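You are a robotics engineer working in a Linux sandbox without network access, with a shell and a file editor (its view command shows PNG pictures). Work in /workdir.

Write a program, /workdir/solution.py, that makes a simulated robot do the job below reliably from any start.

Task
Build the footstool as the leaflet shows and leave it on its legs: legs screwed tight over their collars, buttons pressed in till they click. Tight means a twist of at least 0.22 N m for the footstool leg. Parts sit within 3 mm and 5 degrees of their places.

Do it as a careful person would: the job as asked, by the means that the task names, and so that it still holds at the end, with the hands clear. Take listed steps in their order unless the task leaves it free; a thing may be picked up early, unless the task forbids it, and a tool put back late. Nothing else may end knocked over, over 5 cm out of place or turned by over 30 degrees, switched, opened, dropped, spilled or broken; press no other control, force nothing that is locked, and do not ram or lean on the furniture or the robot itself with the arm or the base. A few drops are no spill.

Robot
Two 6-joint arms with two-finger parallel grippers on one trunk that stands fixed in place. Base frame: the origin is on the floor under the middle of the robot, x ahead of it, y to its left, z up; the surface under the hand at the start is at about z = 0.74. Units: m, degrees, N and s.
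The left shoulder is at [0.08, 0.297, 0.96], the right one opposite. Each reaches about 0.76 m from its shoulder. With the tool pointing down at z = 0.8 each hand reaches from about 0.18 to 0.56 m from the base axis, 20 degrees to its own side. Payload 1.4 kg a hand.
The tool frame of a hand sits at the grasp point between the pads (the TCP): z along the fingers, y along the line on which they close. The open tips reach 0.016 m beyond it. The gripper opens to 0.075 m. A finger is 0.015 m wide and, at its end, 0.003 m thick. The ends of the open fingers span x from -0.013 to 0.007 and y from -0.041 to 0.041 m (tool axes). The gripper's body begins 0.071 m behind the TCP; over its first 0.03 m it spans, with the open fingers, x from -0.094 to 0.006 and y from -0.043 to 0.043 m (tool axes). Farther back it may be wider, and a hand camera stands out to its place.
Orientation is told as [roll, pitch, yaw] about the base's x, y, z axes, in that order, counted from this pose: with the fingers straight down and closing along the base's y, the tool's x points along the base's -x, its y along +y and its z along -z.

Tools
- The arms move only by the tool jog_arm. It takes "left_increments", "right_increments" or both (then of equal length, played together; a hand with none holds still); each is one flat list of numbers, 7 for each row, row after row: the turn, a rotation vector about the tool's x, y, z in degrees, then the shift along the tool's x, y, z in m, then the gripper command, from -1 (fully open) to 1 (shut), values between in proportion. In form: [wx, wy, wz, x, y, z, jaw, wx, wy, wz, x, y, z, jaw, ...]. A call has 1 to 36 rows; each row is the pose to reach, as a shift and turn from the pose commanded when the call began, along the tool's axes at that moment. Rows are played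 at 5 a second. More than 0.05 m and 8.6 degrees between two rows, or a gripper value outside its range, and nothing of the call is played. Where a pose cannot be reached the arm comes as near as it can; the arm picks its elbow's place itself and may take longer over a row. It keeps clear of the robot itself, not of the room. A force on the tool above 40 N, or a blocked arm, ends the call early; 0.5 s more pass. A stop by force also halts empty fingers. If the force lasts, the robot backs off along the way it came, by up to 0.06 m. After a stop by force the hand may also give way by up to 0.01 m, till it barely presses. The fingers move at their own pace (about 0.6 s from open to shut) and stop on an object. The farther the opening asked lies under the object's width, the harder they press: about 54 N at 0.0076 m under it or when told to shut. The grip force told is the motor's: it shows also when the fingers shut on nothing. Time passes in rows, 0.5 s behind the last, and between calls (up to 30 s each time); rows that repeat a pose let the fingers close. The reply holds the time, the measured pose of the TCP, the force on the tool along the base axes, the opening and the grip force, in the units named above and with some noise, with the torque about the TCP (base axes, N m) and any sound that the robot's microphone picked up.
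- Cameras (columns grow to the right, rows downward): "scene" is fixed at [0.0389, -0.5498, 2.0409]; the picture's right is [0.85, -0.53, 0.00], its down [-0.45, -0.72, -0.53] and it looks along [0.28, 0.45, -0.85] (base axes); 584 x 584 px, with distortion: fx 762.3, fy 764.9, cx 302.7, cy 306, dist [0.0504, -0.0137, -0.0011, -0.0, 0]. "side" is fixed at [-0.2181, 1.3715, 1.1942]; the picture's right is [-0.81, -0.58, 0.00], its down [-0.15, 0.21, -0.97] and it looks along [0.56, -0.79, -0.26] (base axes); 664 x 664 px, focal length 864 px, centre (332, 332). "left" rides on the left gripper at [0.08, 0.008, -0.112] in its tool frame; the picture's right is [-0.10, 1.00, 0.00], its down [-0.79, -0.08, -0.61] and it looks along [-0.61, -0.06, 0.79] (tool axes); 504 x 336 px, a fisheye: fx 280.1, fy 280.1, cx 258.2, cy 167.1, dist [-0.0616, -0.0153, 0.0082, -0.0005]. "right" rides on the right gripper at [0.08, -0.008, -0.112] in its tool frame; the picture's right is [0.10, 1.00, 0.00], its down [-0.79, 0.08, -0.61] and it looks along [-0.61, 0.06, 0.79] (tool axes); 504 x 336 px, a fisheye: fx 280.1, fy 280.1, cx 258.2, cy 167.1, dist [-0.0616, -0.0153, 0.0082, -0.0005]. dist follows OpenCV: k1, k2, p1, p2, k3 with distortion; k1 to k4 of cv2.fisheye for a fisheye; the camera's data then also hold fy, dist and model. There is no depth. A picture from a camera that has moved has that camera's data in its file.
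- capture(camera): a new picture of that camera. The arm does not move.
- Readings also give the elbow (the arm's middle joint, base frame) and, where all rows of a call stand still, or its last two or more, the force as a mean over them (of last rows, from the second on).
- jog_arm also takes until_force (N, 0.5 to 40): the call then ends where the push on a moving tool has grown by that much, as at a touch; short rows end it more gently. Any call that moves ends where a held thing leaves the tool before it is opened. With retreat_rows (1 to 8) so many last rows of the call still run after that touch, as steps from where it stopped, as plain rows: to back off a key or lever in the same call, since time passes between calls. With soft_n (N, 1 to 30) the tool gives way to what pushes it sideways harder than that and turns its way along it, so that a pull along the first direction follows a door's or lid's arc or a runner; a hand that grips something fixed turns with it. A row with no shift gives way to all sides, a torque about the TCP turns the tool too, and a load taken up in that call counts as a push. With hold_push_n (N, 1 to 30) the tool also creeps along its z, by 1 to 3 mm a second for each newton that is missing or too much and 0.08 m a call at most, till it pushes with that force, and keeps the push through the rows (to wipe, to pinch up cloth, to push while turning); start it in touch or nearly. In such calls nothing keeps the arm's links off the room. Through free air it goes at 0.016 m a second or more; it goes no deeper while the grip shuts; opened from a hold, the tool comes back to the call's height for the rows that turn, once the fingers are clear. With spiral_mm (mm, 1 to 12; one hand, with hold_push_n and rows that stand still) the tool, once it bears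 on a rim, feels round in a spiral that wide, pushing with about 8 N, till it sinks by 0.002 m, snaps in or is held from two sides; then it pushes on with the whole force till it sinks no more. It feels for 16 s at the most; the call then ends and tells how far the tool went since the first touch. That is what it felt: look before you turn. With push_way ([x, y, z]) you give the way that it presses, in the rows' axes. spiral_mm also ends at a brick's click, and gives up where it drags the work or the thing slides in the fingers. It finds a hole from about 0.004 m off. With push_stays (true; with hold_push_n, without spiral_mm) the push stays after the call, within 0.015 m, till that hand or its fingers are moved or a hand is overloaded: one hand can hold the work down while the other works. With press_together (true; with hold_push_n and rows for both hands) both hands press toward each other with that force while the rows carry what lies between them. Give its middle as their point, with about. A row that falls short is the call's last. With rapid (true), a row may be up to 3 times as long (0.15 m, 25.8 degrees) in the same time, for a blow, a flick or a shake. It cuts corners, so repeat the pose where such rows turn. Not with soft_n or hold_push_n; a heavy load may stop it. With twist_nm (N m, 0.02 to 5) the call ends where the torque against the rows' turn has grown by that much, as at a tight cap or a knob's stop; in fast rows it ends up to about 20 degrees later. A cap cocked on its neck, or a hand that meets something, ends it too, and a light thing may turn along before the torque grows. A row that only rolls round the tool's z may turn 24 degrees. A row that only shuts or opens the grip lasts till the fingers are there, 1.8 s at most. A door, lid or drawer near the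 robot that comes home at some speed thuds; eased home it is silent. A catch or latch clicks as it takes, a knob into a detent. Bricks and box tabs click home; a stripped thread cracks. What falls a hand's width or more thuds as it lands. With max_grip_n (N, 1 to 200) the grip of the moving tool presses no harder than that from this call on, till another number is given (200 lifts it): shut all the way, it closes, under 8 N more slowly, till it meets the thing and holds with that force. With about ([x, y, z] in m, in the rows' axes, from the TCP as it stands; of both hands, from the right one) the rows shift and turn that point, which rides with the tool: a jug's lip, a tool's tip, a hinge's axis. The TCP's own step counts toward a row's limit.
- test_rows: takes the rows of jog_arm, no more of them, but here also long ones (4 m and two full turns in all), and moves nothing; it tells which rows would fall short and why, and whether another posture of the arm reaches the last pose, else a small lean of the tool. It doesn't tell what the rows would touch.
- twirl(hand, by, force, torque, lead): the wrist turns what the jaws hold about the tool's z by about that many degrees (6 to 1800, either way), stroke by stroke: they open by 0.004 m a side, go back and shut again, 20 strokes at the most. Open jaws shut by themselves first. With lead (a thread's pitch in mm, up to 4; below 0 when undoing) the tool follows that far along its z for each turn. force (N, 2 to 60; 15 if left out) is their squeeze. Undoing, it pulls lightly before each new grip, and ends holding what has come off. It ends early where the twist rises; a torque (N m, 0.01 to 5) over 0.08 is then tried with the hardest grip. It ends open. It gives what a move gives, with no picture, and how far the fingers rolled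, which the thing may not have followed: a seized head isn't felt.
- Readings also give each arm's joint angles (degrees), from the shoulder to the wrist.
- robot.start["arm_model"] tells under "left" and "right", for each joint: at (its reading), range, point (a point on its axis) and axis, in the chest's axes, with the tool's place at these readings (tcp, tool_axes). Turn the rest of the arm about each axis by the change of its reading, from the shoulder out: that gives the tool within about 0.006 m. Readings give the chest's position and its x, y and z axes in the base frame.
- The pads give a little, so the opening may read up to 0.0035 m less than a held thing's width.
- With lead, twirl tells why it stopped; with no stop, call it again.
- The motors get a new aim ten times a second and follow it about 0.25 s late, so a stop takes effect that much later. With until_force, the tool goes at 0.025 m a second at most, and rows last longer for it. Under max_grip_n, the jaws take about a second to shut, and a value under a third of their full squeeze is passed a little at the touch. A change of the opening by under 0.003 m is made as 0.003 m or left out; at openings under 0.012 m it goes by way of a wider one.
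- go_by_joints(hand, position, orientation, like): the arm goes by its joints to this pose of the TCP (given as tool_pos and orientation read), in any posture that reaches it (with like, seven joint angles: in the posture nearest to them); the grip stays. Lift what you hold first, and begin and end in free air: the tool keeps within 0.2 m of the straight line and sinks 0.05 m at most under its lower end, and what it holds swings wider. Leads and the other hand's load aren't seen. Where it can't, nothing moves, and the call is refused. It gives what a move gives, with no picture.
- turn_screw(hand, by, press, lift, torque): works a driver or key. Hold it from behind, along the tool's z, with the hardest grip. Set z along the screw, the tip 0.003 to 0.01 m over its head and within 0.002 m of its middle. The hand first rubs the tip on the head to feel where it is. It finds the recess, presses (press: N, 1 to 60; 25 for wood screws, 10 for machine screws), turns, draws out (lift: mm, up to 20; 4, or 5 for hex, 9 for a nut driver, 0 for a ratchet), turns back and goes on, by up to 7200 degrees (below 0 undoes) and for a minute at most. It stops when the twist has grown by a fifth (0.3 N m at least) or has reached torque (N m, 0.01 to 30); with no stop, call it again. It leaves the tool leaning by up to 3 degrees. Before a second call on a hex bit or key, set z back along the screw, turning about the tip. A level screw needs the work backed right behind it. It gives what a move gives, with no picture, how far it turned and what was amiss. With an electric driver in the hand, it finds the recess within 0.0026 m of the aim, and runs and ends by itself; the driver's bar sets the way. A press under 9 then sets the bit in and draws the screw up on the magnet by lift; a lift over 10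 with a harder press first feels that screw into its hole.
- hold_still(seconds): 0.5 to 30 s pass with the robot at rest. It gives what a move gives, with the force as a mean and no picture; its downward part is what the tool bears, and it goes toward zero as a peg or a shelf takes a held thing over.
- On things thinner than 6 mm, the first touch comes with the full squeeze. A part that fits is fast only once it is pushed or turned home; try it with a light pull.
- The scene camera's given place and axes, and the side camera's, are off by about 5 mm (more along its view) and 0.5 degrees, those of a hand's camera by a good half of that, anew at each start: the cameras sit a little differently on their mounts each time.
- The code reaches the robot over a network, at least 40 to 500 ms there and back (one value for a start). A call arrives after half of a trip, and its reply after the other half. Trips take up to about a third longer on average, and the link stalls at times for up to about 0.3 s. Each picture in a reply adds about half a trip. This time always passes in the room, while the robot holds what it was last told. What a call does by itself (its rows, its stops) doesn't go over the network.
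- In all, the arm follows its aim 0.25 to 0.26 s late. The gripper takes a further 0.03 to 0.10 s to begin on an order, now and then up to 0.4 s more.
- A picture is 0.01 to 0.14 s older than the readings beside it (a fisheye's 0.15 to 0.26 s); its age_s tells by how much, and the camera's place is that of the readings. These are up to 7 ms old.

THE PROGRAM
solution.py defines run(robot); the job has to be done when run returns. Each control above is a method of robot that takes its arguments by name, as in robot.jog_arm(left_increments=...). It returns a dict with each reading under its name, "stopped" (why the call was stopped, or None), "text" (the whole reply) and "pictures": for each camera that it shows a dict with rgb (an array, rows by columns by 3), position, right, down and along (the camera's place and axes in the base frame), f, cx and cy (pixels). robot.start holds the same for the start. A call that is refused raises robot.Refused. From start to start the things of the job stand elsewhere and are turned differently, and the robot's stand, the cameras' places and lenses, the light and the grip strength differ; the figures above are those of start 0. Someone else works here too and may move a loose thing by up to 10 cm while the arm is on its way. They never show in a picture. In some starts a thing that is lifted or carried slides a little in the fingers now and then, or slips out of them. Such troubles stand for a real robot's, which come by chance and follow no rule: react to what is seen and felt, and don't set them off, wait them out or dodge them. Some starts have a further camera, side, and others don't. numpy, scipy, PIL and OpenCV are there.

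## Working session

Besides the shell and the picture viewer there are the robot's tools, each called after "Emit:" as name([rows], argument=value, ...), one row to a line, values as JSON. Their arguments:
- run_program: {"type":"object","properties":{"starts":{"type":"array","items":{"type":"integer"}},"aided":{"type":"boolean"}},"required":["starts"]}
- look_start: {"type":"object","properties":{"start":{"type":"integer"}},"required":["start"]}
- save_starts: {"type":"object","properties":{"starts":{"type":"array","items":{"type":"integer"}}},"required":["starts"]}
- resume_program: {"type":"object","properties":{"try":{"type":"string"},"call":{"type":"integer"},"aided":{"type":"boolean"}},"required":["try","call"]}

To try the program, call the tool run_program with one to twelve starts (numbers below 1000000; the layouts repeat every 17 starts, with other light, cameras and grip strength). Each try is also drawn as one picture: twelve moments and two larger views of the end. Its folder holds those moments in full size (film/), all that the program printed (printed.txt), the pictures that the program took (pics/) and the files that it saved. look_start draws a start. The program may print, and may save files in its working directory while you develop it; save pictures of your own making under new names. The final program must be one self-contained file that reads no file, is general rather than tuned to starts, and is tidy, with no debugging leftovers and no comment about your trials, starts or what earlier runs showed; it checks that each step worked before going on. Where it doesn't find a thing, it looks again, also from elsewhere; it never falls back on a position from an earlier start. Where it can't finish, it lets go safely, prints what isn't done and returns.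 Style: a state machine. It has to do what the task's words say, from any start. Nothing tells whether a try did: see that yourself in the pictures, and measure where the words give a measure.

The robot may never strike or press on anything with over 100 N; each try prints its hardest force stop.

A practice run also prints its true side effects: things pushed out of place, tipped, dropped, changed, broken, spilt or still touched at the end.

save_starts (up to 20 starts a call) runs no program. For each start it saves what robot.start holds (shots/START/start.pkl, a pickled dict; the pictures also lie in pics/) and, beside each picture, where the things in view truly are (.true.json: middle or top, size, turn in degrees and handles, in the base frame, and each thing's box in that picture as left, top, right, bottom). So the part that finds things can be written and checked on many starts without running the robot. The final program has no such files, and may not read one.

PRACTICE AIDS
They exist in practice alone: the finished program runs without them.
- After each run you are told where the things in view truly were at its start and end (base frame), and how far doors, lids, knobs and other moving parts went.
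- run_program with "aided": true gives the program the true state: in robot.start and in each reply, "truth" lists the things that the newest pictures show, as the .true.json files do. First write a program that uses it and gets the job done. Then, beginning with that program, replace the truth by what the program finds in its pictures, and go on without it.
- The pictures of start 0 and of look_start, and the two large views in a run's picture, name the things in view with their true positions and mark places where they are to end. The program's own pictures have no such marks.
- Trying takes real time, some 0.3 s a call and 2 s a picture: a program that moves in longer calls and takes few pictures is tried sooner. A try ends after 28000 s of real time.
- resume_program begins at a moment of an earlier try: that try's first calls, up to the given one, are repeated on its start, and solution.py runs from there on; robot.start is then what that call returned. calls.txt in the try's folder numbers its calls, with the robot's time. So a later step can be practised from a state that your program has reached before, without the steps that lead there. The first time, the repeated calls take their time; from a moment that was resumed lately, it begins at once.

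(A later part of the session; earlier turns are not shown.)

```bash
cd /workdir/dev; wc -l src/*.py; cat cfg.py; ls
```

```text
   263 src/00_head.py
   267 src/05_parts.py
   154 src/10_view.py
   199 src/20_belief.py
   146 src/25_trace.py
   144 src/30_world.py
   184 src/35_search.py
   208 src/40_arm.py
   171 src/50_plan.py
   146 src/55_scout.py
   514 src/60_handle.py
   114 src/65_screw.py
   145 src/70_turn.py
    77 src/75_pad.py
   225 src/90_job.py
  2957 total
runs=['022']; until=None; limit=420; short=True
an1.py
an2.py
an3.py
an4.py
ba1.pkl
ba4.pkl
ba5.pkl
ba9.pkl
build.sh
cam.py
cfg.py
dims.py
ed.py
fake.py
jobs
jobs.py
keep.pkl
kin.py
lib.py
m.py
mont.py
mosaic.py
off.py
src
state_button.pkl
state_leg.pkl
state_s11.pkl
state_s23.pkl
state_tight.pkl
state_tw0.pkl
state_tw1.pkl
state_tw2.pkl
state_tw3.pkl
state_tw4.pkl
state_wedge.pkl
sum1.sh
sum2.sh
t1.py
t2.py
t3.py
t_common.py
t_dev.py
t_pad.py
t_survey.py
tdet.py
tflip.py
tmp.py
tmp2.py
tr.sh
troute.py
truth.py
x_body.py
x_but.py
x_fine.py
zb.py
```

```bash
cd /workdir/dev; cat src/90_job.py
```

```text
# ---------------------------------------------------------------- the job

class Job(Handler):
    """The state machine. Each state does one step, checks it, and names the state that comes next."""

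    PATIENCE = 8

    def run(self, state="survey"):
        setbacks = 0
        while state != "done":
            checkpoint(self, state)  # DEV
            try:
                if setbacks:
                    self.recover()
                if state != "survey":
                    self.take_stock()
                state, setbacks = getattr(self, "state_" + state)(), 0
            except (Trouble, self.arms[0].robot.Refused) as trouble:
                print(f"{state}: {trouble}")
                setbacks += 1
                if setbacks > self.PATIENCE:
                    return

    @property
    def frame(self):
        return self.loose(next(shape for shape in (FRAME, STOOL, FOOTSTOOL) if self.world.kit[shape]))[0]

    def loose(self, shape):
        """The parts of a shape that are still to be fitted; they are searched for if none is known."""
        if all(part.bearer for part in self.world.of(shape)):
            self.search(shape)
        parts = [part for part in self.world.of(shape) if part.bearer is None]
        if not parts:
            raise Trouble(f"no further {shape.name} is to be seen")
        return parts

    def fitted(self, shape):
        return [part for part in self.world.of(shape) if isinstance(part.bearer, Part)]

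    def open_seat(self, shape, bearer):
        """The farthest seat for this shape that is still empty."""
        empty = [seat for seat in SEATS[shape]
                 if all(norm(part.local[:3, 3] - seat[:3, 3]) > 0.02 for part in self.fitted(shape))]
        return max(empty, default=None,
                   key=lambda seat: min(norm((bearer.pose @ seat)[:3, 3] - root) for root in ROOT.values()))

    def recover(self):
        """Empty the hands and draw them off."""
        for arm in self.arms:
            part = arm.held
            if part and arm.opening < 0.012:
                arm.held, arm.burden = None, np.zeros(3)
                self.lose(part)
            elif part:
                part.mishaps += 1
                self.rise(arm, 0.02)
                self.put_back(arm)
            if Space(self.world, arm).room(arm.posture[None], arm.opening)[0] < 0.015:
                arm.follow([arm.posture], burden=np.zeros(3), free=False, rest=0)
                arm.grip(max(arm.jaw, arm.opening + 0.01))
                self.rise(arm, 0.05)

    def put_back(self, arm):
        """Put the held part down on a free spot, or else where it was taken from."""
        spots = [*self.free_spots(arm.held, [arm])] if arm.held.shape.radius < 0.1 else []
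        for spot in spots + [arm.origin]:
            try:
                self.best_turn(arm, spot)
            except Trouble:
                continue
            break
        self.put_down(arm, spot)

    def take_stock(self):
        """Find again whatever has not been where it was expected."""
        for part in [part for part in self.world.parts if part.misses > 1 and part.bearer is None]:
            self.lose(part)
        if self.last_known:
            self.search(*KIT)

    def state_survey(self):
        self.survey()
        self.loose(FRAME)
        return "clear_bench"

    def state_clear_bench(self):
        """Make room round the frame: the slats wait on the pad, the buttons farther off."""
        world, frame, pad = self.world, self.frame, self.loose(PAD)[0]
        bench = [obstacle(cone(-1, 1, 0.24, 0.24, frame.place))]
        for button in world.of(BUTTON):
            on_collar = any(norm((button.place - collar.place)[:2]) < 0.036 for collar in world.of(COLLAR))
            if (on_collar or norm(button.place - frame.place) < 0.24) and self.put_aside(button, bench):
                return "clear_bench"
        for slat in world.of(SLAT):
            if slat.place[2] < pad.place[2] and self.lay_on(pad, slat):
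                return "clear_bench"
        return "collars"

    def lay_on(self, pad, slat):
        """Lay a slat on the pad, well away from the frame. Tells whether that could be done."""
        start, moves = self.holds(slat, slat.pose), []
        lengthwise = pose(grid([-0.05, 0, 0.05], [-0.075, 0, 0.075], [0.028]), rz(np.pi / 2))
        for stop in pad.pose @ np.vstack([lengthwise, pose(grid(np.linspace(-0.1, 0.1, 6), [0], [0.028]))]):
            if room_around(carry(stop, SLAT.skin)[None], np.zeros(1), self.world.bodies(pad, slat))[0] > 0.03:
                move = self.link(slat, start, self.holds(slat, stop, "put", start))
                crowding = 5 * ramp(norm(stop[:3, 3] - self.frame.place), 0.38, 0.2)
                moves.append(move._replace(cost=move.cost + crowding, stop=stop))
        move = cheapest(moves)
        if np.isfinite(move.cost):
            self.shift(move)
        return np.isfinite(move.cost)

    def state_collars(self):
        frame = self.frame
        seat = self.open_seat(COLLAR, frame)
        if seat is None:
            return "draw_near"
        arm = self.fetch(self.loose(COLLAR), frame.pose @ seat)
        self.release(arm, frame, self.insert(arm, frame, seat, 0.0195), SEATED)
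        return "collars"

    def state_draw_near(self):
        move = Siting(self, self.frame).for_screwing()
        if move:
            self.shift(move)
        return "legs"

    def state_legs(self):
        frame = self.frame
        for leg in self.fitted(LEG):
            if not leg.fast:
                Screwing(self, leg).run()
                return "legs"
        seat = self.open_seat(LEG, frame)
        if seat is None:
            self.world.unite(frame, STOOL)
            return "turn_over"
        arm = self.fetch(self.loose(LEG), frame.pose @ seat)
        self.release(arm, frame, self.insert(arm, frame, seat, 0.012, 4.5 * MM), SEATED)
        return "legs"

    def state_turn_over(self):
        siting, upright = Siting(self, self.frame), lean(self.frame.pose) < 3 * DEG
        move = siting.on_its_legs()
        if upright and not move:
            print("rest", siting.rest_of_job(self.frame.pose), np.diff(siting.detail, prepend=0))  # DEV
            return "slats"
        move = move or Siting(self, self.frame).on_its_side()
        if not move:
            raise Trouble("there is no room to turn the stool over")
        self.shift(move)
        return "turn_over"

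    def state_slats(self):
        stool = self.frame
        seat = self.open_seat(SLAT, stool)
        if seat is None:
            return "pad"
        arm = self.fetch(self.loose(SLAT), stool.pose @ seat)
        self.release(arm, stool, self.insert(arm, stool, seat, 0.012), SEATED)
        return "slats"

    def state_pad(self):
        stool = self.frame
        arm = self.fetch(self.loose(PAD), stool.pose @ SEATS[PAD][0])
        pad = arm.held
        Padding(self, arm, stool).run()
        self.world.unite(pad, FOOTSTOOL)
        return "buttons"

    def state_buttons(self):
        stool = self.frame
        for button in self.fitted(BUTTON):
            if not button.fast:
                self.thumb(button)
                return "buttons"
        seat = self.open_seat(BUTTON, stool)
        if seat is None:
            return "stand_back"
        arm = self.fetch(self.loose(BUTTON), stool.pose @ seat)
        T = self.insert(arm, stool, seat, 0.011, 2 * MM)
        arm.grip(0, max_grip_n=200)
        arm.held.fast = self.press(arm, carry(arm.held.local, -0.008 * Z), (9, 13, 17))
        self.release(arm, stool, shifted(T, -2 * MM * Z * arm.held.fast), SEATED * [1, 1, 2, 3, 3, 1])
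        return "buttons"

    def press(self, arm, point, forces):
        """Bear down at a point of the hand, harder and harder till there is a click. Tells whether there was."""
        T, arm.burden_at = arm.pose, point
        for force in forces:
            if not arm.clicked():
                arm.follow([arm.reach(T)] * 2, burden=force * Z, free=False)
                print("  press", force, arm.miss(T) / MM, arm.force, true_button(arm))  # DEV
        arm.follow([arm.reach(T)] * 2, burden=np.zeros(3), free=False, rest=0)
        return arm.clicked()

    def thumb(self, button):
        """Press a button that stands in its hole home with the shut fingertips."""
        R = np.vstack([ALL_ROUND @ ry(pitch * DEG) for pitch in PITCHES])
        hands = pose(button.place + 0.011 * Z - R @ NIP, R)
        costs = {arm: stiff(arm, shifted(hands, 0.03 * Z)) + stiff(arm, hands) + lean(hands) for arm in self.arms}
        arm = min(self.arms, key=lambda arm: costs[arm].min())
        hand = inv(button.pose) @ hands[costs[arm].argmin()]
        self.travel(arm, shifted(button.pose @ hand, 0.03 * Z), 0.0)
        if not self.look(arm, button):
            self.lose(button)
            raise Trouble(f"the {button} is not in its hole")
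        arm.glide(shifted(button.pose @ hand, 5 * MM * Z))
        arm.nudge(NIP, button.place, MM)
        arm.heard = []
        self.lower(arm, 7 * MM)
        button.mishaps += 1
        button.fast = self.press(arm, NIP - 0.007 * Z, (10, 16, 22, 27)) or button.mishaps > 1
        self.rise(arm, 0.03)

    def state_stand_back(self):
        for arm in self.arms:
            self.park(arm)
        return "done"


def run(robot):
    Job(robot).run()
```

```bash
cd /workdir/dev; cat src/60_handle.py
```

```text
# ---------------------------------------------------------------- taking hold and letting go

TIP = 19 * DEG


def tipping(shape, T, back, angle=TIP):
    """The motion that raises a resting part on the side that lies this way, while its far edge stays down."""
    R = Rotation.from_rotvec(angle * cross(back, Z).reshape(-1, 3)).as_matrix().reshape(back.shape + (3,))
    corners = carry(T, shape.corners)
    heel = corners[(R[..., 2, :] @ corners.T).argmin(-1)]
    return pose(heel * [1, 1, 0] + corners[:, 2].min() * Z - (R @ heel[..., None])[..., 0], R)


class Grasp(NamedTuple):
    """Poses of a hand in a part's frame: before it shuts, once it is shut, and where it comes from and goes back to.
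    Where the part reaches up to the wrist, the last joint has to stay turned to one side (+1 or -1)."""
    open: np.ndarray
    shut: np.ndarray
    entry: np.ndarray
    side: int = 0

    def at(self, T):
        return Grasp(T @ self.open, T @ self.shut, T @ self.entry, self.side + 0 * (T @ self.open)[..., 0, 0])

    def pick(self, index):
        return Grasp(*(hands[index] for hands in self))

    @property
    def back(self):
        return unit((self.entry - self.open)[..., :3, 3])


class Grasps:
    """The ways to hold a kind of part: a row for each way, a column for each like turn of the part."""

    def __init__(self, shape, turns, opening, squeeze, mass, lift, centre=np.zeros(3)):
        self.shape, self.turns, self.opening, self.squeeze = shape, pose(R=turns), opening, squeeze
        self.weight, self.lift, self.centre = -9.81 * mass * Z, lift, centre
        self.all = Grasp(*np.zeros((3, 0, len(turns), 4, 4)), np.zeros((0, len(turns))))
        self.widths = self.costs = self.fitting_costs = np.zeros(0)
        self.bulky = shape in (STOOL, PAD)

    def add(self, grasp, width, cost, fitting_cost=0.0):
        self.all = Grasp(*(np.vstack([old, [new]]) for old, new in zip(self.all, grasp.at(self.turns))))
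        self.widths, self.costs = np.r_[self.widths, width], np.r_[self.costs, cost]
        self.fitting_costs = np.r_[self.fitting_costs, fitting_cost]

    def nip(self, width, level, pitches, by_tips=True, at=np.eye(4), skew=0.0, cost=0.0, fitting_cost=0.0, side=0):
        """Nip at a level, or with the fingers' lowest corner on it, tilted about the closing line."""
        for pitch in np.array(pitches) * DEG:
            rise = by_tips * 0.007 * (np.cos(pitch) + abs(np.sin(pitch)))
            T = pose((level + rise) * Z - ry(pitch) @ NIP, ry(pitch))
            entry = at @ shifted(T, self.lift * Z)
            self.add(Grasp(at @ pose(R=rz(skew)) @ T, at @ T, entry, side), width, cost + pitch ** 2 + max(pitch, 0),
                     fitting_cost + 4 * ramp(abs(pitch), 28 * DEG, 55 * DEG))
        return self

    def placed(self, grasp, T):
        """A grasp's poses with the part at this pose. Small parts, however they lie, are taken from above."""
        hands = grasp.at(T)
        if self.shape is STOOL:
            steeper = tipping(STOOL, T, hands.back) @ hands.entry
            return hands._replace(entry=pose(hands.entry[..., :3, 3], steeper[..., :3, :3]))
        return hands if self.bulky else hands._replace(entry=shifted(hands.open, self.lift * Z))

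    def stages(self, grasp, T, aim):
        """The hand's poses, empty and laden, where the part is to be "taken" from a pose, or "put" or "fitted" there."""
        hands = self.placed(grasp, T)
        empty = hands.open if aim == "taken" or aim == "put" and self.shape is PAD else hands.shut
        laden, entries = hands.shut, [hands.entry]
        if self.bulky and aim != "fitted":
            laden = tipping(self.shape, T, hands.back) @ laden
            if self.shape is PAD:
                entries = [shifted(hands.entry, up * Z) for up in (4 * MM, 0.04, 0.08)]
            else:
                empty = tipping(self.shape, T, hands.back, TIP / 2) @ empty
        return [shifted(empty, 4 * MM * Z), *entries], [shifted(laden, up * Z) for up in (4 * MM, 0.035)]

    def strain(self, arm, grasp, empty, laden):
        """A cost for stages near the joints' limits; infinite out of reach."""
        centres = (inv(grasp.shut) @ np.r_[self.centre, 1])[..., :3]
        others = [stiff(arm, T) for T in empty[1:]] + [stiff(arm, T, self.weight, centres) for T in laden[1 - self.bulky:]]
        wrist = np.any(grasp.side) and grasp.side * (grasp.side * 52 * DEG - arm.reach(laden[0])[..., 5]) > 0
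        return stiff(arm, empty[0]) + np.max(others, 0) + np.where(wrist, np.inf, 0)

    def cramped(self, space, grasp, T, aim):
        """A cost for grasps that come near the joints' limits or other things; infinite if they are barred."""
        empty, laden = self.stages(grasp, T, aim)
        costs = self.strain(space.arm, grasp, empty, laden) + 20 * empty[0][..., 2, 1] ** 2 * (not self.bulky)
        for stage in empty + laden * self.bulky:
            some = np.isfinite(costs)
            room = space.room(space.arm.reach(stage[some]), self.opening, load=False)
            costs[some] += np.where(room > 1.5 * MM, 4 * ramp(room, 5 * MM, 0), np.inf)
        return costs


def rail_grasps(shape):
    """The frame is held across a long rail, from below. Between its legs the hand has little play;
    then the rail may also be held from its outer edge or its top."""
    grasps = Grasps(shape, END_FOR_END, 0.06, 200, *((0.68, 0.04) if shape is FRAME else (1.1, 0.05, -0.022 * Z)))
    for R in END_FOR_END:
        below = pose(0.08 * Y, rx(np.pi) @ R)
        if shape is FRAME:
            grasps.nip(0.04, -0.0105, PITCHES[:-3], at=below)
        else:
            for side in (1, -1):
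                for pitch, aside in ((10, -0.018), (15, -0.03)):
                    grasps.nip(0.04, -0.0105, [pitch], at=below @ pose(aside * X), cost=-40 * aside, side=side)
            grasps.nip(0.025, -0.034, PITCHES[:-2], at=pose(0.1 * Y, rx(-np.pi / 2) @ R))
            grasps.nip(0.04, -0.016, PITCHES[:-2], at=pose(0.08 * Y, R))
    return grasps


def slat_grasps():
    """A slat is held across its width. Fingers that come askew turn it straight as they shut."""
    grasps = Grasps(SLAT, END_FOR_END, 0.07, 200, 0.04, 0.04)
    for along, skew, _ in grid([-0.06, -0.03, 0, 0.03, 0.06], [-32, 0, 32], [0]):
        grasps.nip(0.04, -0.004, PITCHES, at=pose(along * Y, rz(np.pi / 2)), skew=skew * DEG,
                   cost=(along / 0.04) ** 2 + (skew / 20) ** 2)
    return grasps


def edge_grasps(depth):
    """The pad is held by an edge, with one finger slid this deep into the gap that its dowels leave."""
    def hand(pitch, slant, roll, aside, opening, level):
        R = ry(pitch * DEG) @ rx(slant * DEG) @ rz(roll * DEG)
        tips = grid(both(0.007), [(opening / 2 + 0.003) * np.sign(roll)], [-0.016]) @ R.T
        return pose([depth, aside, level] - np.r_[tips[:, :2].mean(0), tips[:, 2].min()], R)

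    grasps = Grasps(PAD, END_FOR_END, OPEN, 200, 0.5, depth + 0.028)
    for side, asides, cost in ((pose(-0.1495 * X), [-0.06, 0, 0.06], 1.0),
                               (pose(-0.11 * Y, rz(np.pi / 2)), [-0.1, -0.06, 0, 0.06, 0.1], 0.0)):
        for slant, roll, aside in grid(np.arange(-50, 51, 10), both(90), asides):
            for pitch, steep in ((-71, 0), (-65, 3)):
                T = hand(pitch, slant, roll, aside, OPEN, -0.0315)
                grasp = Grasp(T, hand(-90, slant, roll, aside, 0.045, -0.0255), shifted(T, -grasps.lift * X))
                grasps.add(grasp.at(side), 0.0455, cost + steep + (slant / 40) ** 2 + (aside / 0.065) ** 2)
    return grasps


PITCHES = (40, 30, 20, 10, 0, -10, -20, -28, -35, -40, -44, -48, -52)
GRASPS = {grasps.shape: grasps for grasps in (
    Grasps(COLLAR, ALL_ROUND, 0.056, 30, 0.05, 0.035).nip(0.042, -0.0027, PITCHES),
    Grasps(BUTTON, ALL_ROUND, 0.04, 25, 0.005, 0.035).nip(0.026, -0.005, PITCHES + (-56,))
    .nip(0.026, 0, (-110, -90, -70, 70, 90, 110), False, fitting_cost=np.inf)
    .nip(0.026, -0.0027, (40, 20, 0, -20, -40, -48), at=pose(R=rx(np.pi)), cost=1, fitting_cost=np.inf),
    Grasps(LEG, ALL_ROUND, 0.047, 30, 0.07, 0.05).nip(0.032, 0.003, PITCHES, False)
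    .nip(0.028, 0.04, (0, -20, -40, -52, -60, -68, -75), False, cost=0.3, fitting_cost=np.inf)
    .nip(0.032, 0.003, (-125, -105, -87, -68, 55, 70, 87, 105, 125), False, cost=0.3, fitting_cost=np.inf),
    slat_grasps(), rail_grasps(FRAME), rail_grasps(STOOL), edge_grasps(0.021))}
IN_HAND = np.r_[1.5 * MM, 0.7 * MM, 1.5 * MM, 1.2 * DEG, 3 * DEG, 1.2 * DEG]
RELAY_COST = 1.5


class Move(NamedTuple):
    """A part is taken by a hand with a grasp; if it has to be passed on, it is put down at a stop."""
    cost: float
    part: Part = None
    arm: Arm = None
    grasp: Grasp = None
    width: float = None
    stop: np.ndarray = None


def least(costs):
    return min(grasps.min() for grasps in costs.values())


def cheapest(moves):
    return min(moves, key=lambda move: move.cost, default=Move(np.inf))


class Handler(Scout):
    """Picks parts up, passes them from hand to hand by way of the table, and puts them in place."""

    def holds(self, part, T, aim="taken", among=None, but=()):
        """For each arm, the cost of each grasp of the part, were it at this pose; infinite where among is."""
        grasps, costs = GRASPS[part.shape], {}
        for arm in self.arms:
            space = Space(self.world, arm, [part, *but] + self.world.of(SLAT) * (part.shape is PAD), alone=True)
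            own = grasps.costs / 2 + (grasps.fitting_costs if aim == "fitted" else 0)
            rows = np.isfinite(own if among is None else own + among[arm].min(1))
            costs[arm] = np.full(grasps.all.open.shape[:2], np.inf)
            if rows.any():
                costs[arm][rows] = own[rows, None] + grasps.cramped(space, grasps.all.pick(rows), T, aim)
        return costs

    def fits(self, part, T):
        return self.holds(part, shifted(T, 0.024 * Z * (part.shape is PAD)), "fitted")

    def link(self, part, start, end):
        """The best move between two poses, given the costs of the grasps at each."""
        moves, grasps = [], GRASPS[part.shape]
        for arm in self.arms:
            costs = start[arm] + end[arm].min(1)[:, None]
            costs = costs + part.mishaps * self.dice.uniform(0.5, 1.5, costs.shape)
            best = np.unravel_index(costs.argmin(), costs.shape)
            moves.append(Move(costs[best], part, arm, grasps.all.pick(best), grasps.widths[best[0]]))
        return cheapest(moves)

    def free_spots(self, part, arms, shunned=(), size=None):
        """Poses in which the part could stand on the table, the roomiest and handiest for these arms first."""
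        world = self.world
        spots = CHART[::5, ::5].reshape(-1, 3) + 0.008 * Z
        spots = spots[world.table.distance(spots) < -0.035]
        size = size or norm(part.shape.corners[:, :2]).max()
        costs = 0.5 * norm(spots - part.place) + ramp(world.table.distance(spots), -0.09, -0.035)
        for shape, T in [*world.bodies(part), *world.fixtures, *shunned]:
            height = carry(T, shape.corners)[:, 2].max() - TABLE
            room = prism(carry(T, shape.corners), 0, 2).distance(spots) - size
            costs += np.where(room > 0.016, 1.5 * ramp(room, 0.045 + 0.4 * min(height, 0.15), 0.01), np.inf)
        for arm in arms:
            out = norm((spots - ROOT[arm.side])[:, :2])
            costs += np.where(out < 0.67, 3 * ramp(out, 0.42, 0.67) ** 2 + 2 * ramp(out, 0.28, 0.18), np.inf)
        for _ in range(30):
            if not np.isfinite(costs.min()):
                return
            spot = spots[costs.argmin()]
            costs[norm(spots - spot) < 0.04] = np.inf
            yield pose([*spot[:2], TABLE - part.shape.corners[:, 2].min()], rz(heading(part.pose)))

    def plan(self, part, goal):
        """The next move that takes the part toward a pose, directly if that can be done."""
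        start, end = self.holds(part, part.pose), self.fits(part, goal)
        moves = [self.link(part, start, end)]
        giver, taker = (min(self.arms, key=lambda arm: costs[arm].min()) for costs in (start, end))
        if moves[0].cost > start[giver].min() + end[taker].min() + RELAY_COST + 1 + part.mishaps:
            for stop in self.free_spots(part, {giver, taker}):
                first = self.link(part, start, self.holds(part, stop, "put", start))
                if np.isfinite(first.cost):
                    cost = first.cost + RELAY_COST + self.link(part, self.holds(part, stop, among=end), end).cost
                    moves += [first._replace(cost=cost, stop=stop)] * bool(np.isfinite(cost))
                if len(moves) > 3:
                    break
        if cheapest(moves).cost > 18 and lean(part.pose) > 20 * DEG and np.isfinite(start[giver].min()):
            moves.append(self.tumble(part, giver, start))
        return cheapest(moves)

    def tumble(self, part, arm, start):
        """A move that stands a fallen part up, or lays it so that it can be stood up, or at least more nearly."""
        moves, grasps = [], GRASPS[part.shape]
        for spot in islice(self.free_spots(part, [arm], size=part.shape.radius), 0, 12, 3):
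            standing = self.holds(part, spot, "put")
            moves.append(self.link(part, start, standing)._replace(stop=spot))
            for lie in (lie for lie in LIES if lie.shape is part.shape and 0 < lie.tilt < 100):
                for stop in shifted(grasps.turns[::4] @ lie.poses[0], [*spot[:2, 3], TABLE]):
                    move = self.link(part, start, self.holds(part, stop, "put", start))
                    if np.isfinite(move.cost):
                        onward = self.link(part, self.holds(part, stop, among=standing), standing).cost
                        moves.append(move._replace(cost=move.cost + min(onward + 2, 10 + 4 * lean(stop)), stop=stop))
        move = cheapest(moves)
        return move._replace(cost=move.cost + 4)

    def fetch(self, parts, goal):
        """Get one of these parts into a hand that can take it to the goal. Gives that arm."""
        for _ in range(6):
            parts = sorted(parts, key=lambda part: norm(part.place - goal[:3, 3]) + 0.2 * part.mishaps)
            move = Move(np.inf)
            for part in parts:
                move = cheapest([move, self.plan(part, goal)])
                if move.cost < 7:
                    break
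            if move.cost > 7 and self.make_room(move.part or parts[0]):
                continue
            if not np.isfinite(move.cost):
                break
            print("fetch", move.part, move.arm.side, "cost %.1f" % move.cost, "pitch %.0f" % (lean(move.grasp.open) / DEG), move.stop is not None and move.stop[:3, 3])  # DEV
            self.pick(move)
            if move.stop is None:
                return move.arm
            self.put_down(move.arm, move.stop)
            parts = [move.part]
        raise Trouble(f"no hand can bring the {parts[0]} to its place")

    def shift(self, move):
        print("shift", move.part, move.arm.side, "cost %.1f" % move.cost, "pitch %.0f" % (lean(move.grasp.open) / DEG), move.stop[:3, 3], "%.0f" % (heading(move.stop) / DEG))  # DEV
        self.pick(move)
        self.put_down(move.arm, move.stop)

    def make_room(self, part):
        """Move a loose neighbour away if it badly hinders the best grasp of a part. Tells whether it did."""
        small = [other for other in self.world.parts
                 if other is not part and other.bearer is None and other.shape.radius < 0.1]
        free = self.holds(part, part.pose, but=small)
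        if not least(free) + 2.5 < least(self.holds(part, part.pose)) + part.mishaps:
            return False
        move = self.link(part, free, free)
        middles, radii = arm_balls(move.arm, move.arm.reach(part.pose @ move.grasp.open)[None], OPEN)
        rooms = {other: room_around(middles, radii, [(other.shape, other.pose)])[0] for other in small}
        shunned = [obstacle(prism(middles[0, :-LINK_COUNT], 0, 1))]
        return any(rooms[other] < 0.015 and self.put_aside(other, shunned) for other in sorted(small, key=rooms.get))

    def put_aside(self, part, shunned):
        """Move a part to a free spot outside the shunned bodies. Tells whether that could be done."""
        start = self.holds(part, part.pose)
        arm = min(self.arms, key=lambda arm: start[arm].min())
        if np.isfinite(start[arm].min()):
            for stop in self.free_spots(part, [arm], shunned):
                move = self.link(part, start, self.holds(part, stop, "put", start))
                if np.isfinite(move.cost):
                    self.shift(move._replace(stop=stop))
                    return True
        return False

    def pick(self, move):
        """Look at the part from close by, go to it, shut the fingers on it and lift it."""
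        world, arm, part, grasps = self.world, move.arm, move.part, GRASPS[move.part.shape]
        part.mishaps += 1
        hands = grasps.placed(move.grasp, part.pose)
        self.travel(arm, shifted(hands.entry, 0.012 * (1 - hands.back[2]) * Z), grasps.opening)
        self.make_sure(arm, part)
        self.close_in(arm, part.pose @ move.grasp.open, (grasps.lift - 0.022) * hands.back, 5 * MM * (part.shape is PAD))
        if part.shape is BUTTON and self.look(arm, part):
            arm.nudge(NIP, carry(part.pose @ move.grasp.open, NIP), MM)
        arm.move, arm.origin, arm.heard = move, part.pose, []
        if part.shape is PAD:
            self.scoop(move, hands.back)
        arm.grip(0, max_grip_n=grasps.squeeze)
        print("grip", arm.opening, arm.reply[arm.side + "_grip_force"])  # DEV
        if abs(arm.opening + 1.5 * MM - move.width) > 4.5 * MM:
            world.put(part, None, arm.origin, RESTING)
            raise Trouble(f"the fingers missed the {part}")
        if np.allclose(move.grasp.open, move.grasp.shut):
            T = shifted(part.pose, -(inv(arm.pose) @ part.pose @ move.grasp.shut)[1, 3] * arm.pose[:3, 1])
        else:
            T = arm.pose @ inv(move.grasp.shut)
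        world.put(part, arm, T, IN_HAND * (2.5 if part.shape is PAD else 1))
        arm.held, arm.burden_at = part, carry(part.local, grasps.centre)
        self.bear(arm, 0.8 * grasps.weight)
        arm.glide(shifted(arm.pose, 0.035 * Z), 0.012 * arm.pace(), burden=grasps.weight, partly=True)
        print("lifted", gap(arm.origin, part.pose) / U6, arm.force, arm.sag / DEG)  # DEV
        self.check_hold(arm)
        print("seen", gap(arm.origin, part.pose) / U6)  # DEV
        part.mishaps -= 1

    def make_sure(self, arm, part):
        if not self.look(arm, part):
            self.lose(part)
            raise Trouble(f"the {part} is not where it should be")

    def bear(self, arm, burden):
        """Take up a weight or give it up, little by little, without moving."""
        rows = int(norm(burden - arm.burden) / 1.5)
        if rows:
            arm.follow([arm.posture] * rows, burden=burden, free=False, rest=0)

    def scoop(self, move, back):
        """With one finger under the pad's edge, tip the pad until it lies flat on that finger."""
        move.arm.burden_at = NIP
        move.part.local = tipping(PAD, move.part.pose, back) @ move.part.pose
        T = shifted(move.part.pose @ move.grasp.shut, -0.014 * Z - 0.008 * back)
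        move.arm.glide(T, 0.006, burden=0.45 * GRASPS[PAD].weight, free=False, partly=True)

    def close_in(self, arm, T, off, bearing):
        """Take the open fingers to a grasp, taking aim once more this far short of it. They may bear on the table."""
        arm.glide(shifted(T, off))
        if unit(off)[2] > 0.7:
            arm.nudge(NIP, carry(T, NIP), 1.5 * MM)
        else:
            arm.settle(shifted(T, off), 1.5 * MM)
        if bearing:
            self.lower(arm, bearing)
        arm.glide(shifted(arm.pose, arm.miss(T) @ unit(off) * unit(off) - bearing * Z), 0.008, free=False)
        if norm(arm.miss(T) @ T[:3, :3] * [1, 0.5, 1]) > 2 * MM:
            arm.glide(shifted(T, -bearing * Z), free=False)
        print("grasp miss", arm.miss(T) / MM)  # DEV

    def see_hold(self, arm, *others):
        """See how the part sits in the fingers, where it may have slid. Tells whether that could be seen."""
        part, world = arm.held, self.world
        if part.shape.taper:
            low, high, wide, narrow = part.shape.taper
            slid = np.interp(arm.opening / 2, [narrow, wide], [high, low]) - carry(inv(part.local), NIP)[2]
            if slid > 0.008:
                part.local = part.local @ pose(-slid * Z)
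                world.doubt(part, 4 * SLID)
        self.look(arm, part, *others)
        match = self.view.seen.get(part, 0.6 if part in self.view.missed else 1)
        if match < 0.8:
            swung = arm.pose @ pose(NIP, ry(np.array([0, -14, 14, -30, 30]) * DEG)) @ shifted(part.local, -NIP)
            sunk = np.arange(0, min(0.045, part.shape.radius), 0.008)
            guesses = np.vstack([shifted(swung, -by * Z) for by in sunk])
            world.find_again(self.view, part, guesses, 3 * SLID, match + 0.1)
            print("slid", match, self.view.seen.get(part), gap(inv(arm.move.grasp.shut), part.local) / U6, arm.opening)  # DEV
        return part not in self.view.missed

    def check_hold(self, arm, *bearer):
        """Make sure that the part is still held well, and that its bearer-to-be is there."""
        part = arm.held
        for _ in range(2):
            if self.see_hold(arm, *bearer) and all(self.view.seen.keys() & {one, *self.world.family(one)} for one in bearer):
                if bearer and norm(carry(inv(part.local), NIP) - carry(arm.move.grasp.shut, NIP)) > 0.022:
                    raise Trouble(f"the {part} has slid far in the fingers")
                return
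        raise Trouble(f"the {part} or its place is not seen as expected")

    def present_grasp(self, arm):
        return arm.move.grasp.at(inv(arm.move.grasp.shut @ arm.held.local))

    def best_turn(self, arm, T, aim="fitted"):
        """Of the poses in which the held part looks as at this one, the one that the hand reaches best."""
        part, grasps = arm.held, GRASPS[arm.held.shape]
        turned = self.present_grasp(arm).at(grasps.turns)
        costs = grasps.cramped(Space(self.world, arm, alone=True), turned, T, aim)
        costs += 0.1 * np.nan_to_num(np.abs(arm.reach(T @ turned.shut) - arm.posture)[:, 5])
        if not np.isfinite(costs.min()):
            raise Trouble(f"as it sits in the hand, the {part} cannot be brought to {np.round(T[:3, 3], 3)}")
        return T @ grasps.turns[costs.argmin()]

    def put_down(self, arm, T):
        """Stand the held part on the table. A hand that holds it from one side lets the far side touch first."""
        part, T = arm.held, self.best_turn(arm, T, "put")
        back = GRASPS[part.shape].placed(self.present_grasp(arm), T).back
        landing = tipping(part.shape, T, back) @ T
        self.travel(arm, shifted(landing, 0.03 * Z) @ inv(part.local))
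        seen = self.see_hold(arm)
        if seen:
            above = shifted(landing, (0.008 + 0.04 * part.shape.radius) * Z)
            arm.glide(above @ inv(part.local), 0.012 * arm.pace(), partly=True)
        height = np.inf
        while 1.5 * MM < part.place[2] - landing[2, 3] < height - 2.5 * MM:
            height = part.place[2] - landing[2, 3]
            self.lower(arm, min(height + MM, 0.012))
        print("put down", gap(landing, part.pose) / U6, arm.force)  # DEV
        if seen and part.place[2] - landing[2, 3] > 0.011 + 0.01 * part.mishaps:
            self.last_known.append(T[:3, 3] * [1, 1, 0] + TABLE * Z)
            raise Trouble(f"something lies in the way of the {part}")
        T = moved(T, gap(landing, part.pose) * [1, 1, 0, 0, 0, 1])
        if GRASPS[part.shape].bulky:
            self.let_down(arm, T, back)
        else:
            self.release(arm, None, T, RESTING)

    def let_down(self, arm, T, back):
        """Tip a bulky part into its resting pose as far as the hand can go along, and let it sink the rest."""
        part, grasps = arm.held, GRASPS[arm.held.shape]
        hands = grasps.placed(self.present_grasp(arm), T)
        self.bear(arm, 0.3 * grasps.weight)
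        arc = arm.reach(np.array([tipping(part.shape, T, back, angle) for angle in np.linspace(TIP, 0, 14)]) @ hands.shut)
        count = int(np.cumprod(Space(self.world, arm).room(arc, grasps.opening, load=False) > 0).sum())
        arm.follow([arm.posture, *arc[1:count]], burden=np.zeros(3), free=False)
        print("let down", count, gap(T, part.pose) / U6, arm.force)  # DEV
        arm.held = None
        self.world.put(part, None, T, RESTING * [2, 2, 2, 1, 1, 1])
        for opening in np.linspace(arm.opening, grasps.opening, 4)[1:]:
            arm.grip(opening)
        arm.glide(shifted(arm.pose, arm.miss(hands.open)), 0.005, free=False, partly=True)
        arm.glide(shifted(arm.pose, 0.025 * back), 0.008, free=False, partly=True)
        arm.glide(hands.entry, 0.008, free=False, partly=True)
        self.make_sure(arm, part)
        print("released", gap(T, part.pose) / U6, true_button(arm))  # DEV

    def hover(self, arm, bearer, seat, height):
        """Bring the held part's lowest point exactly over its seat, going by what the camera shows."""
        part = arm.held
        T = shifted(bearer.pose @ seat, height * Z) @ inv(part.local)
        arm.glide(T, 0.006)
        arm.settle(T, point=carry(part.local, part.shape.foot))
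        self.check_hold(arm, bearer)
        print("in hand", part.local[:3, 3] / MM, "lean %.1f" % (lean(part.pose) / DEG), gap(bearer.pose @ seat, part.pose)[:3] / MM, true_button(arm))  # DEV
        arm.nudge(carry(part.local, part.shape.foot), carry(bearer.pose @ seat, part.shape.foot))

    def lower(self, arm, by):
        arm.glide(shifted(arm.pose, -by * Z), 0.003, free=False, partly=True)

    def feel_in(self, arm, T, rim):
        """Bear lightly on the rim and rub across the hole till the part sinks. Tells whether it has."""
        part = arm.held
        goal = carry(T, part.shape.foot) + (rim - 6 * MM) * Z
        self.lower(arm, carry(part.pose, part.shape.foot)[2] - goal[2])
        beyond, last = 0.0, np.zeros(3)
        for strokes_left in range(7)[::-1]:
            way = goal - carry(part.pose, part.shape.foot)
            print("  feel", -way / MM, arm.force, true_button(arm))  # DEV
            beyond = min(beyond + 2.5 * MM, 0.011) if norm(way - last) < 1.5 * MM else 5 * MM
            if way[2] > -2.5 * MM or norm(way[:2]) > 0.012 or not strokes_left:
                return way[2] > -2.5 * MM and norm(way[:2]) < 5 * MM
            ahead, last = unit((way + self.dice.normal(0, 0.4 * MM, 3)) * [1, 1, 0]), way
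            stroke = np.arange(0, norm(way[:2]) + beyond, 1.5 * MM)[:, None] * ahead + way * Z
            arm.follow(arm.reach(shifted(arm.pose, stroke)), free=False)

    def insert(self, arm, bearer, seat, rim, rest=0.0):
        """Lower the held part past a rim this high over its seat, down to where it comes to rest."""
        part = arm.held
        seat = inv(bearer.pose) @ self.best_turn(arm, bearer.pose @ seat)
        self.travel(arm, shifted(bearer.pose @ seat, (rim + 0.02) * Z) @ inv(part.local))
        self.check_hold(arm, bearer)
        for _ in range(4):
            self.hover(arm, bearer, seat, rim + 3.5 * MM)
            sunk = self.feel_in(arm, bearer.pose @ seat, rim)
            self.world.doubt(bearer.bearer or bearer, 0.5 * NUDGED)
            if sunk:
                self.lower(arm, part.place[2] - (bearer.pose @ seat)[2, 3] - rest)
                print("lowered", gap(bearer.pose @ seat, part.pose) / U6, arm.force, true_button(arm))  # DEV
                if part.place[2] - (bearer.pose @ seat)[2, 3] < rim - 4.5 * MM:
                    return shifted(bearer.pose @ seat, rest * Z)
            self.world.doubt(part, SLID)
            arm.glide(shifted(arm.pose, 0.01 * Z))
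        raise Trouble(f"the {part} does not go in")

    def release(self, arm, bearer, T, spread):
        """Open the fingers and draw them off; the part stays at this pose, give or take."""
        self.bear(arm, np.zeros(3))
        arm.follow([arm.posture], burden=np.zeros(3), free=False, rest=0)
        part, arm.held = arm.held, None
        self.world.put(part, bearer, T, spread)
        arm.grip(arm.opening + 0.014)
        self.rise(arm, GRASPS[part.shape].lift)
        if not self.look(arm, part) or bearer and norm((part.place - T[:3, 3])[:2]) > 3.5 * MM:
            self.lose(part)
            raise Trouble(f"the {part} did not stay where it was put")
        print("released", gap(T, part.pose) / U6, true_button(arm))  # DEV
```

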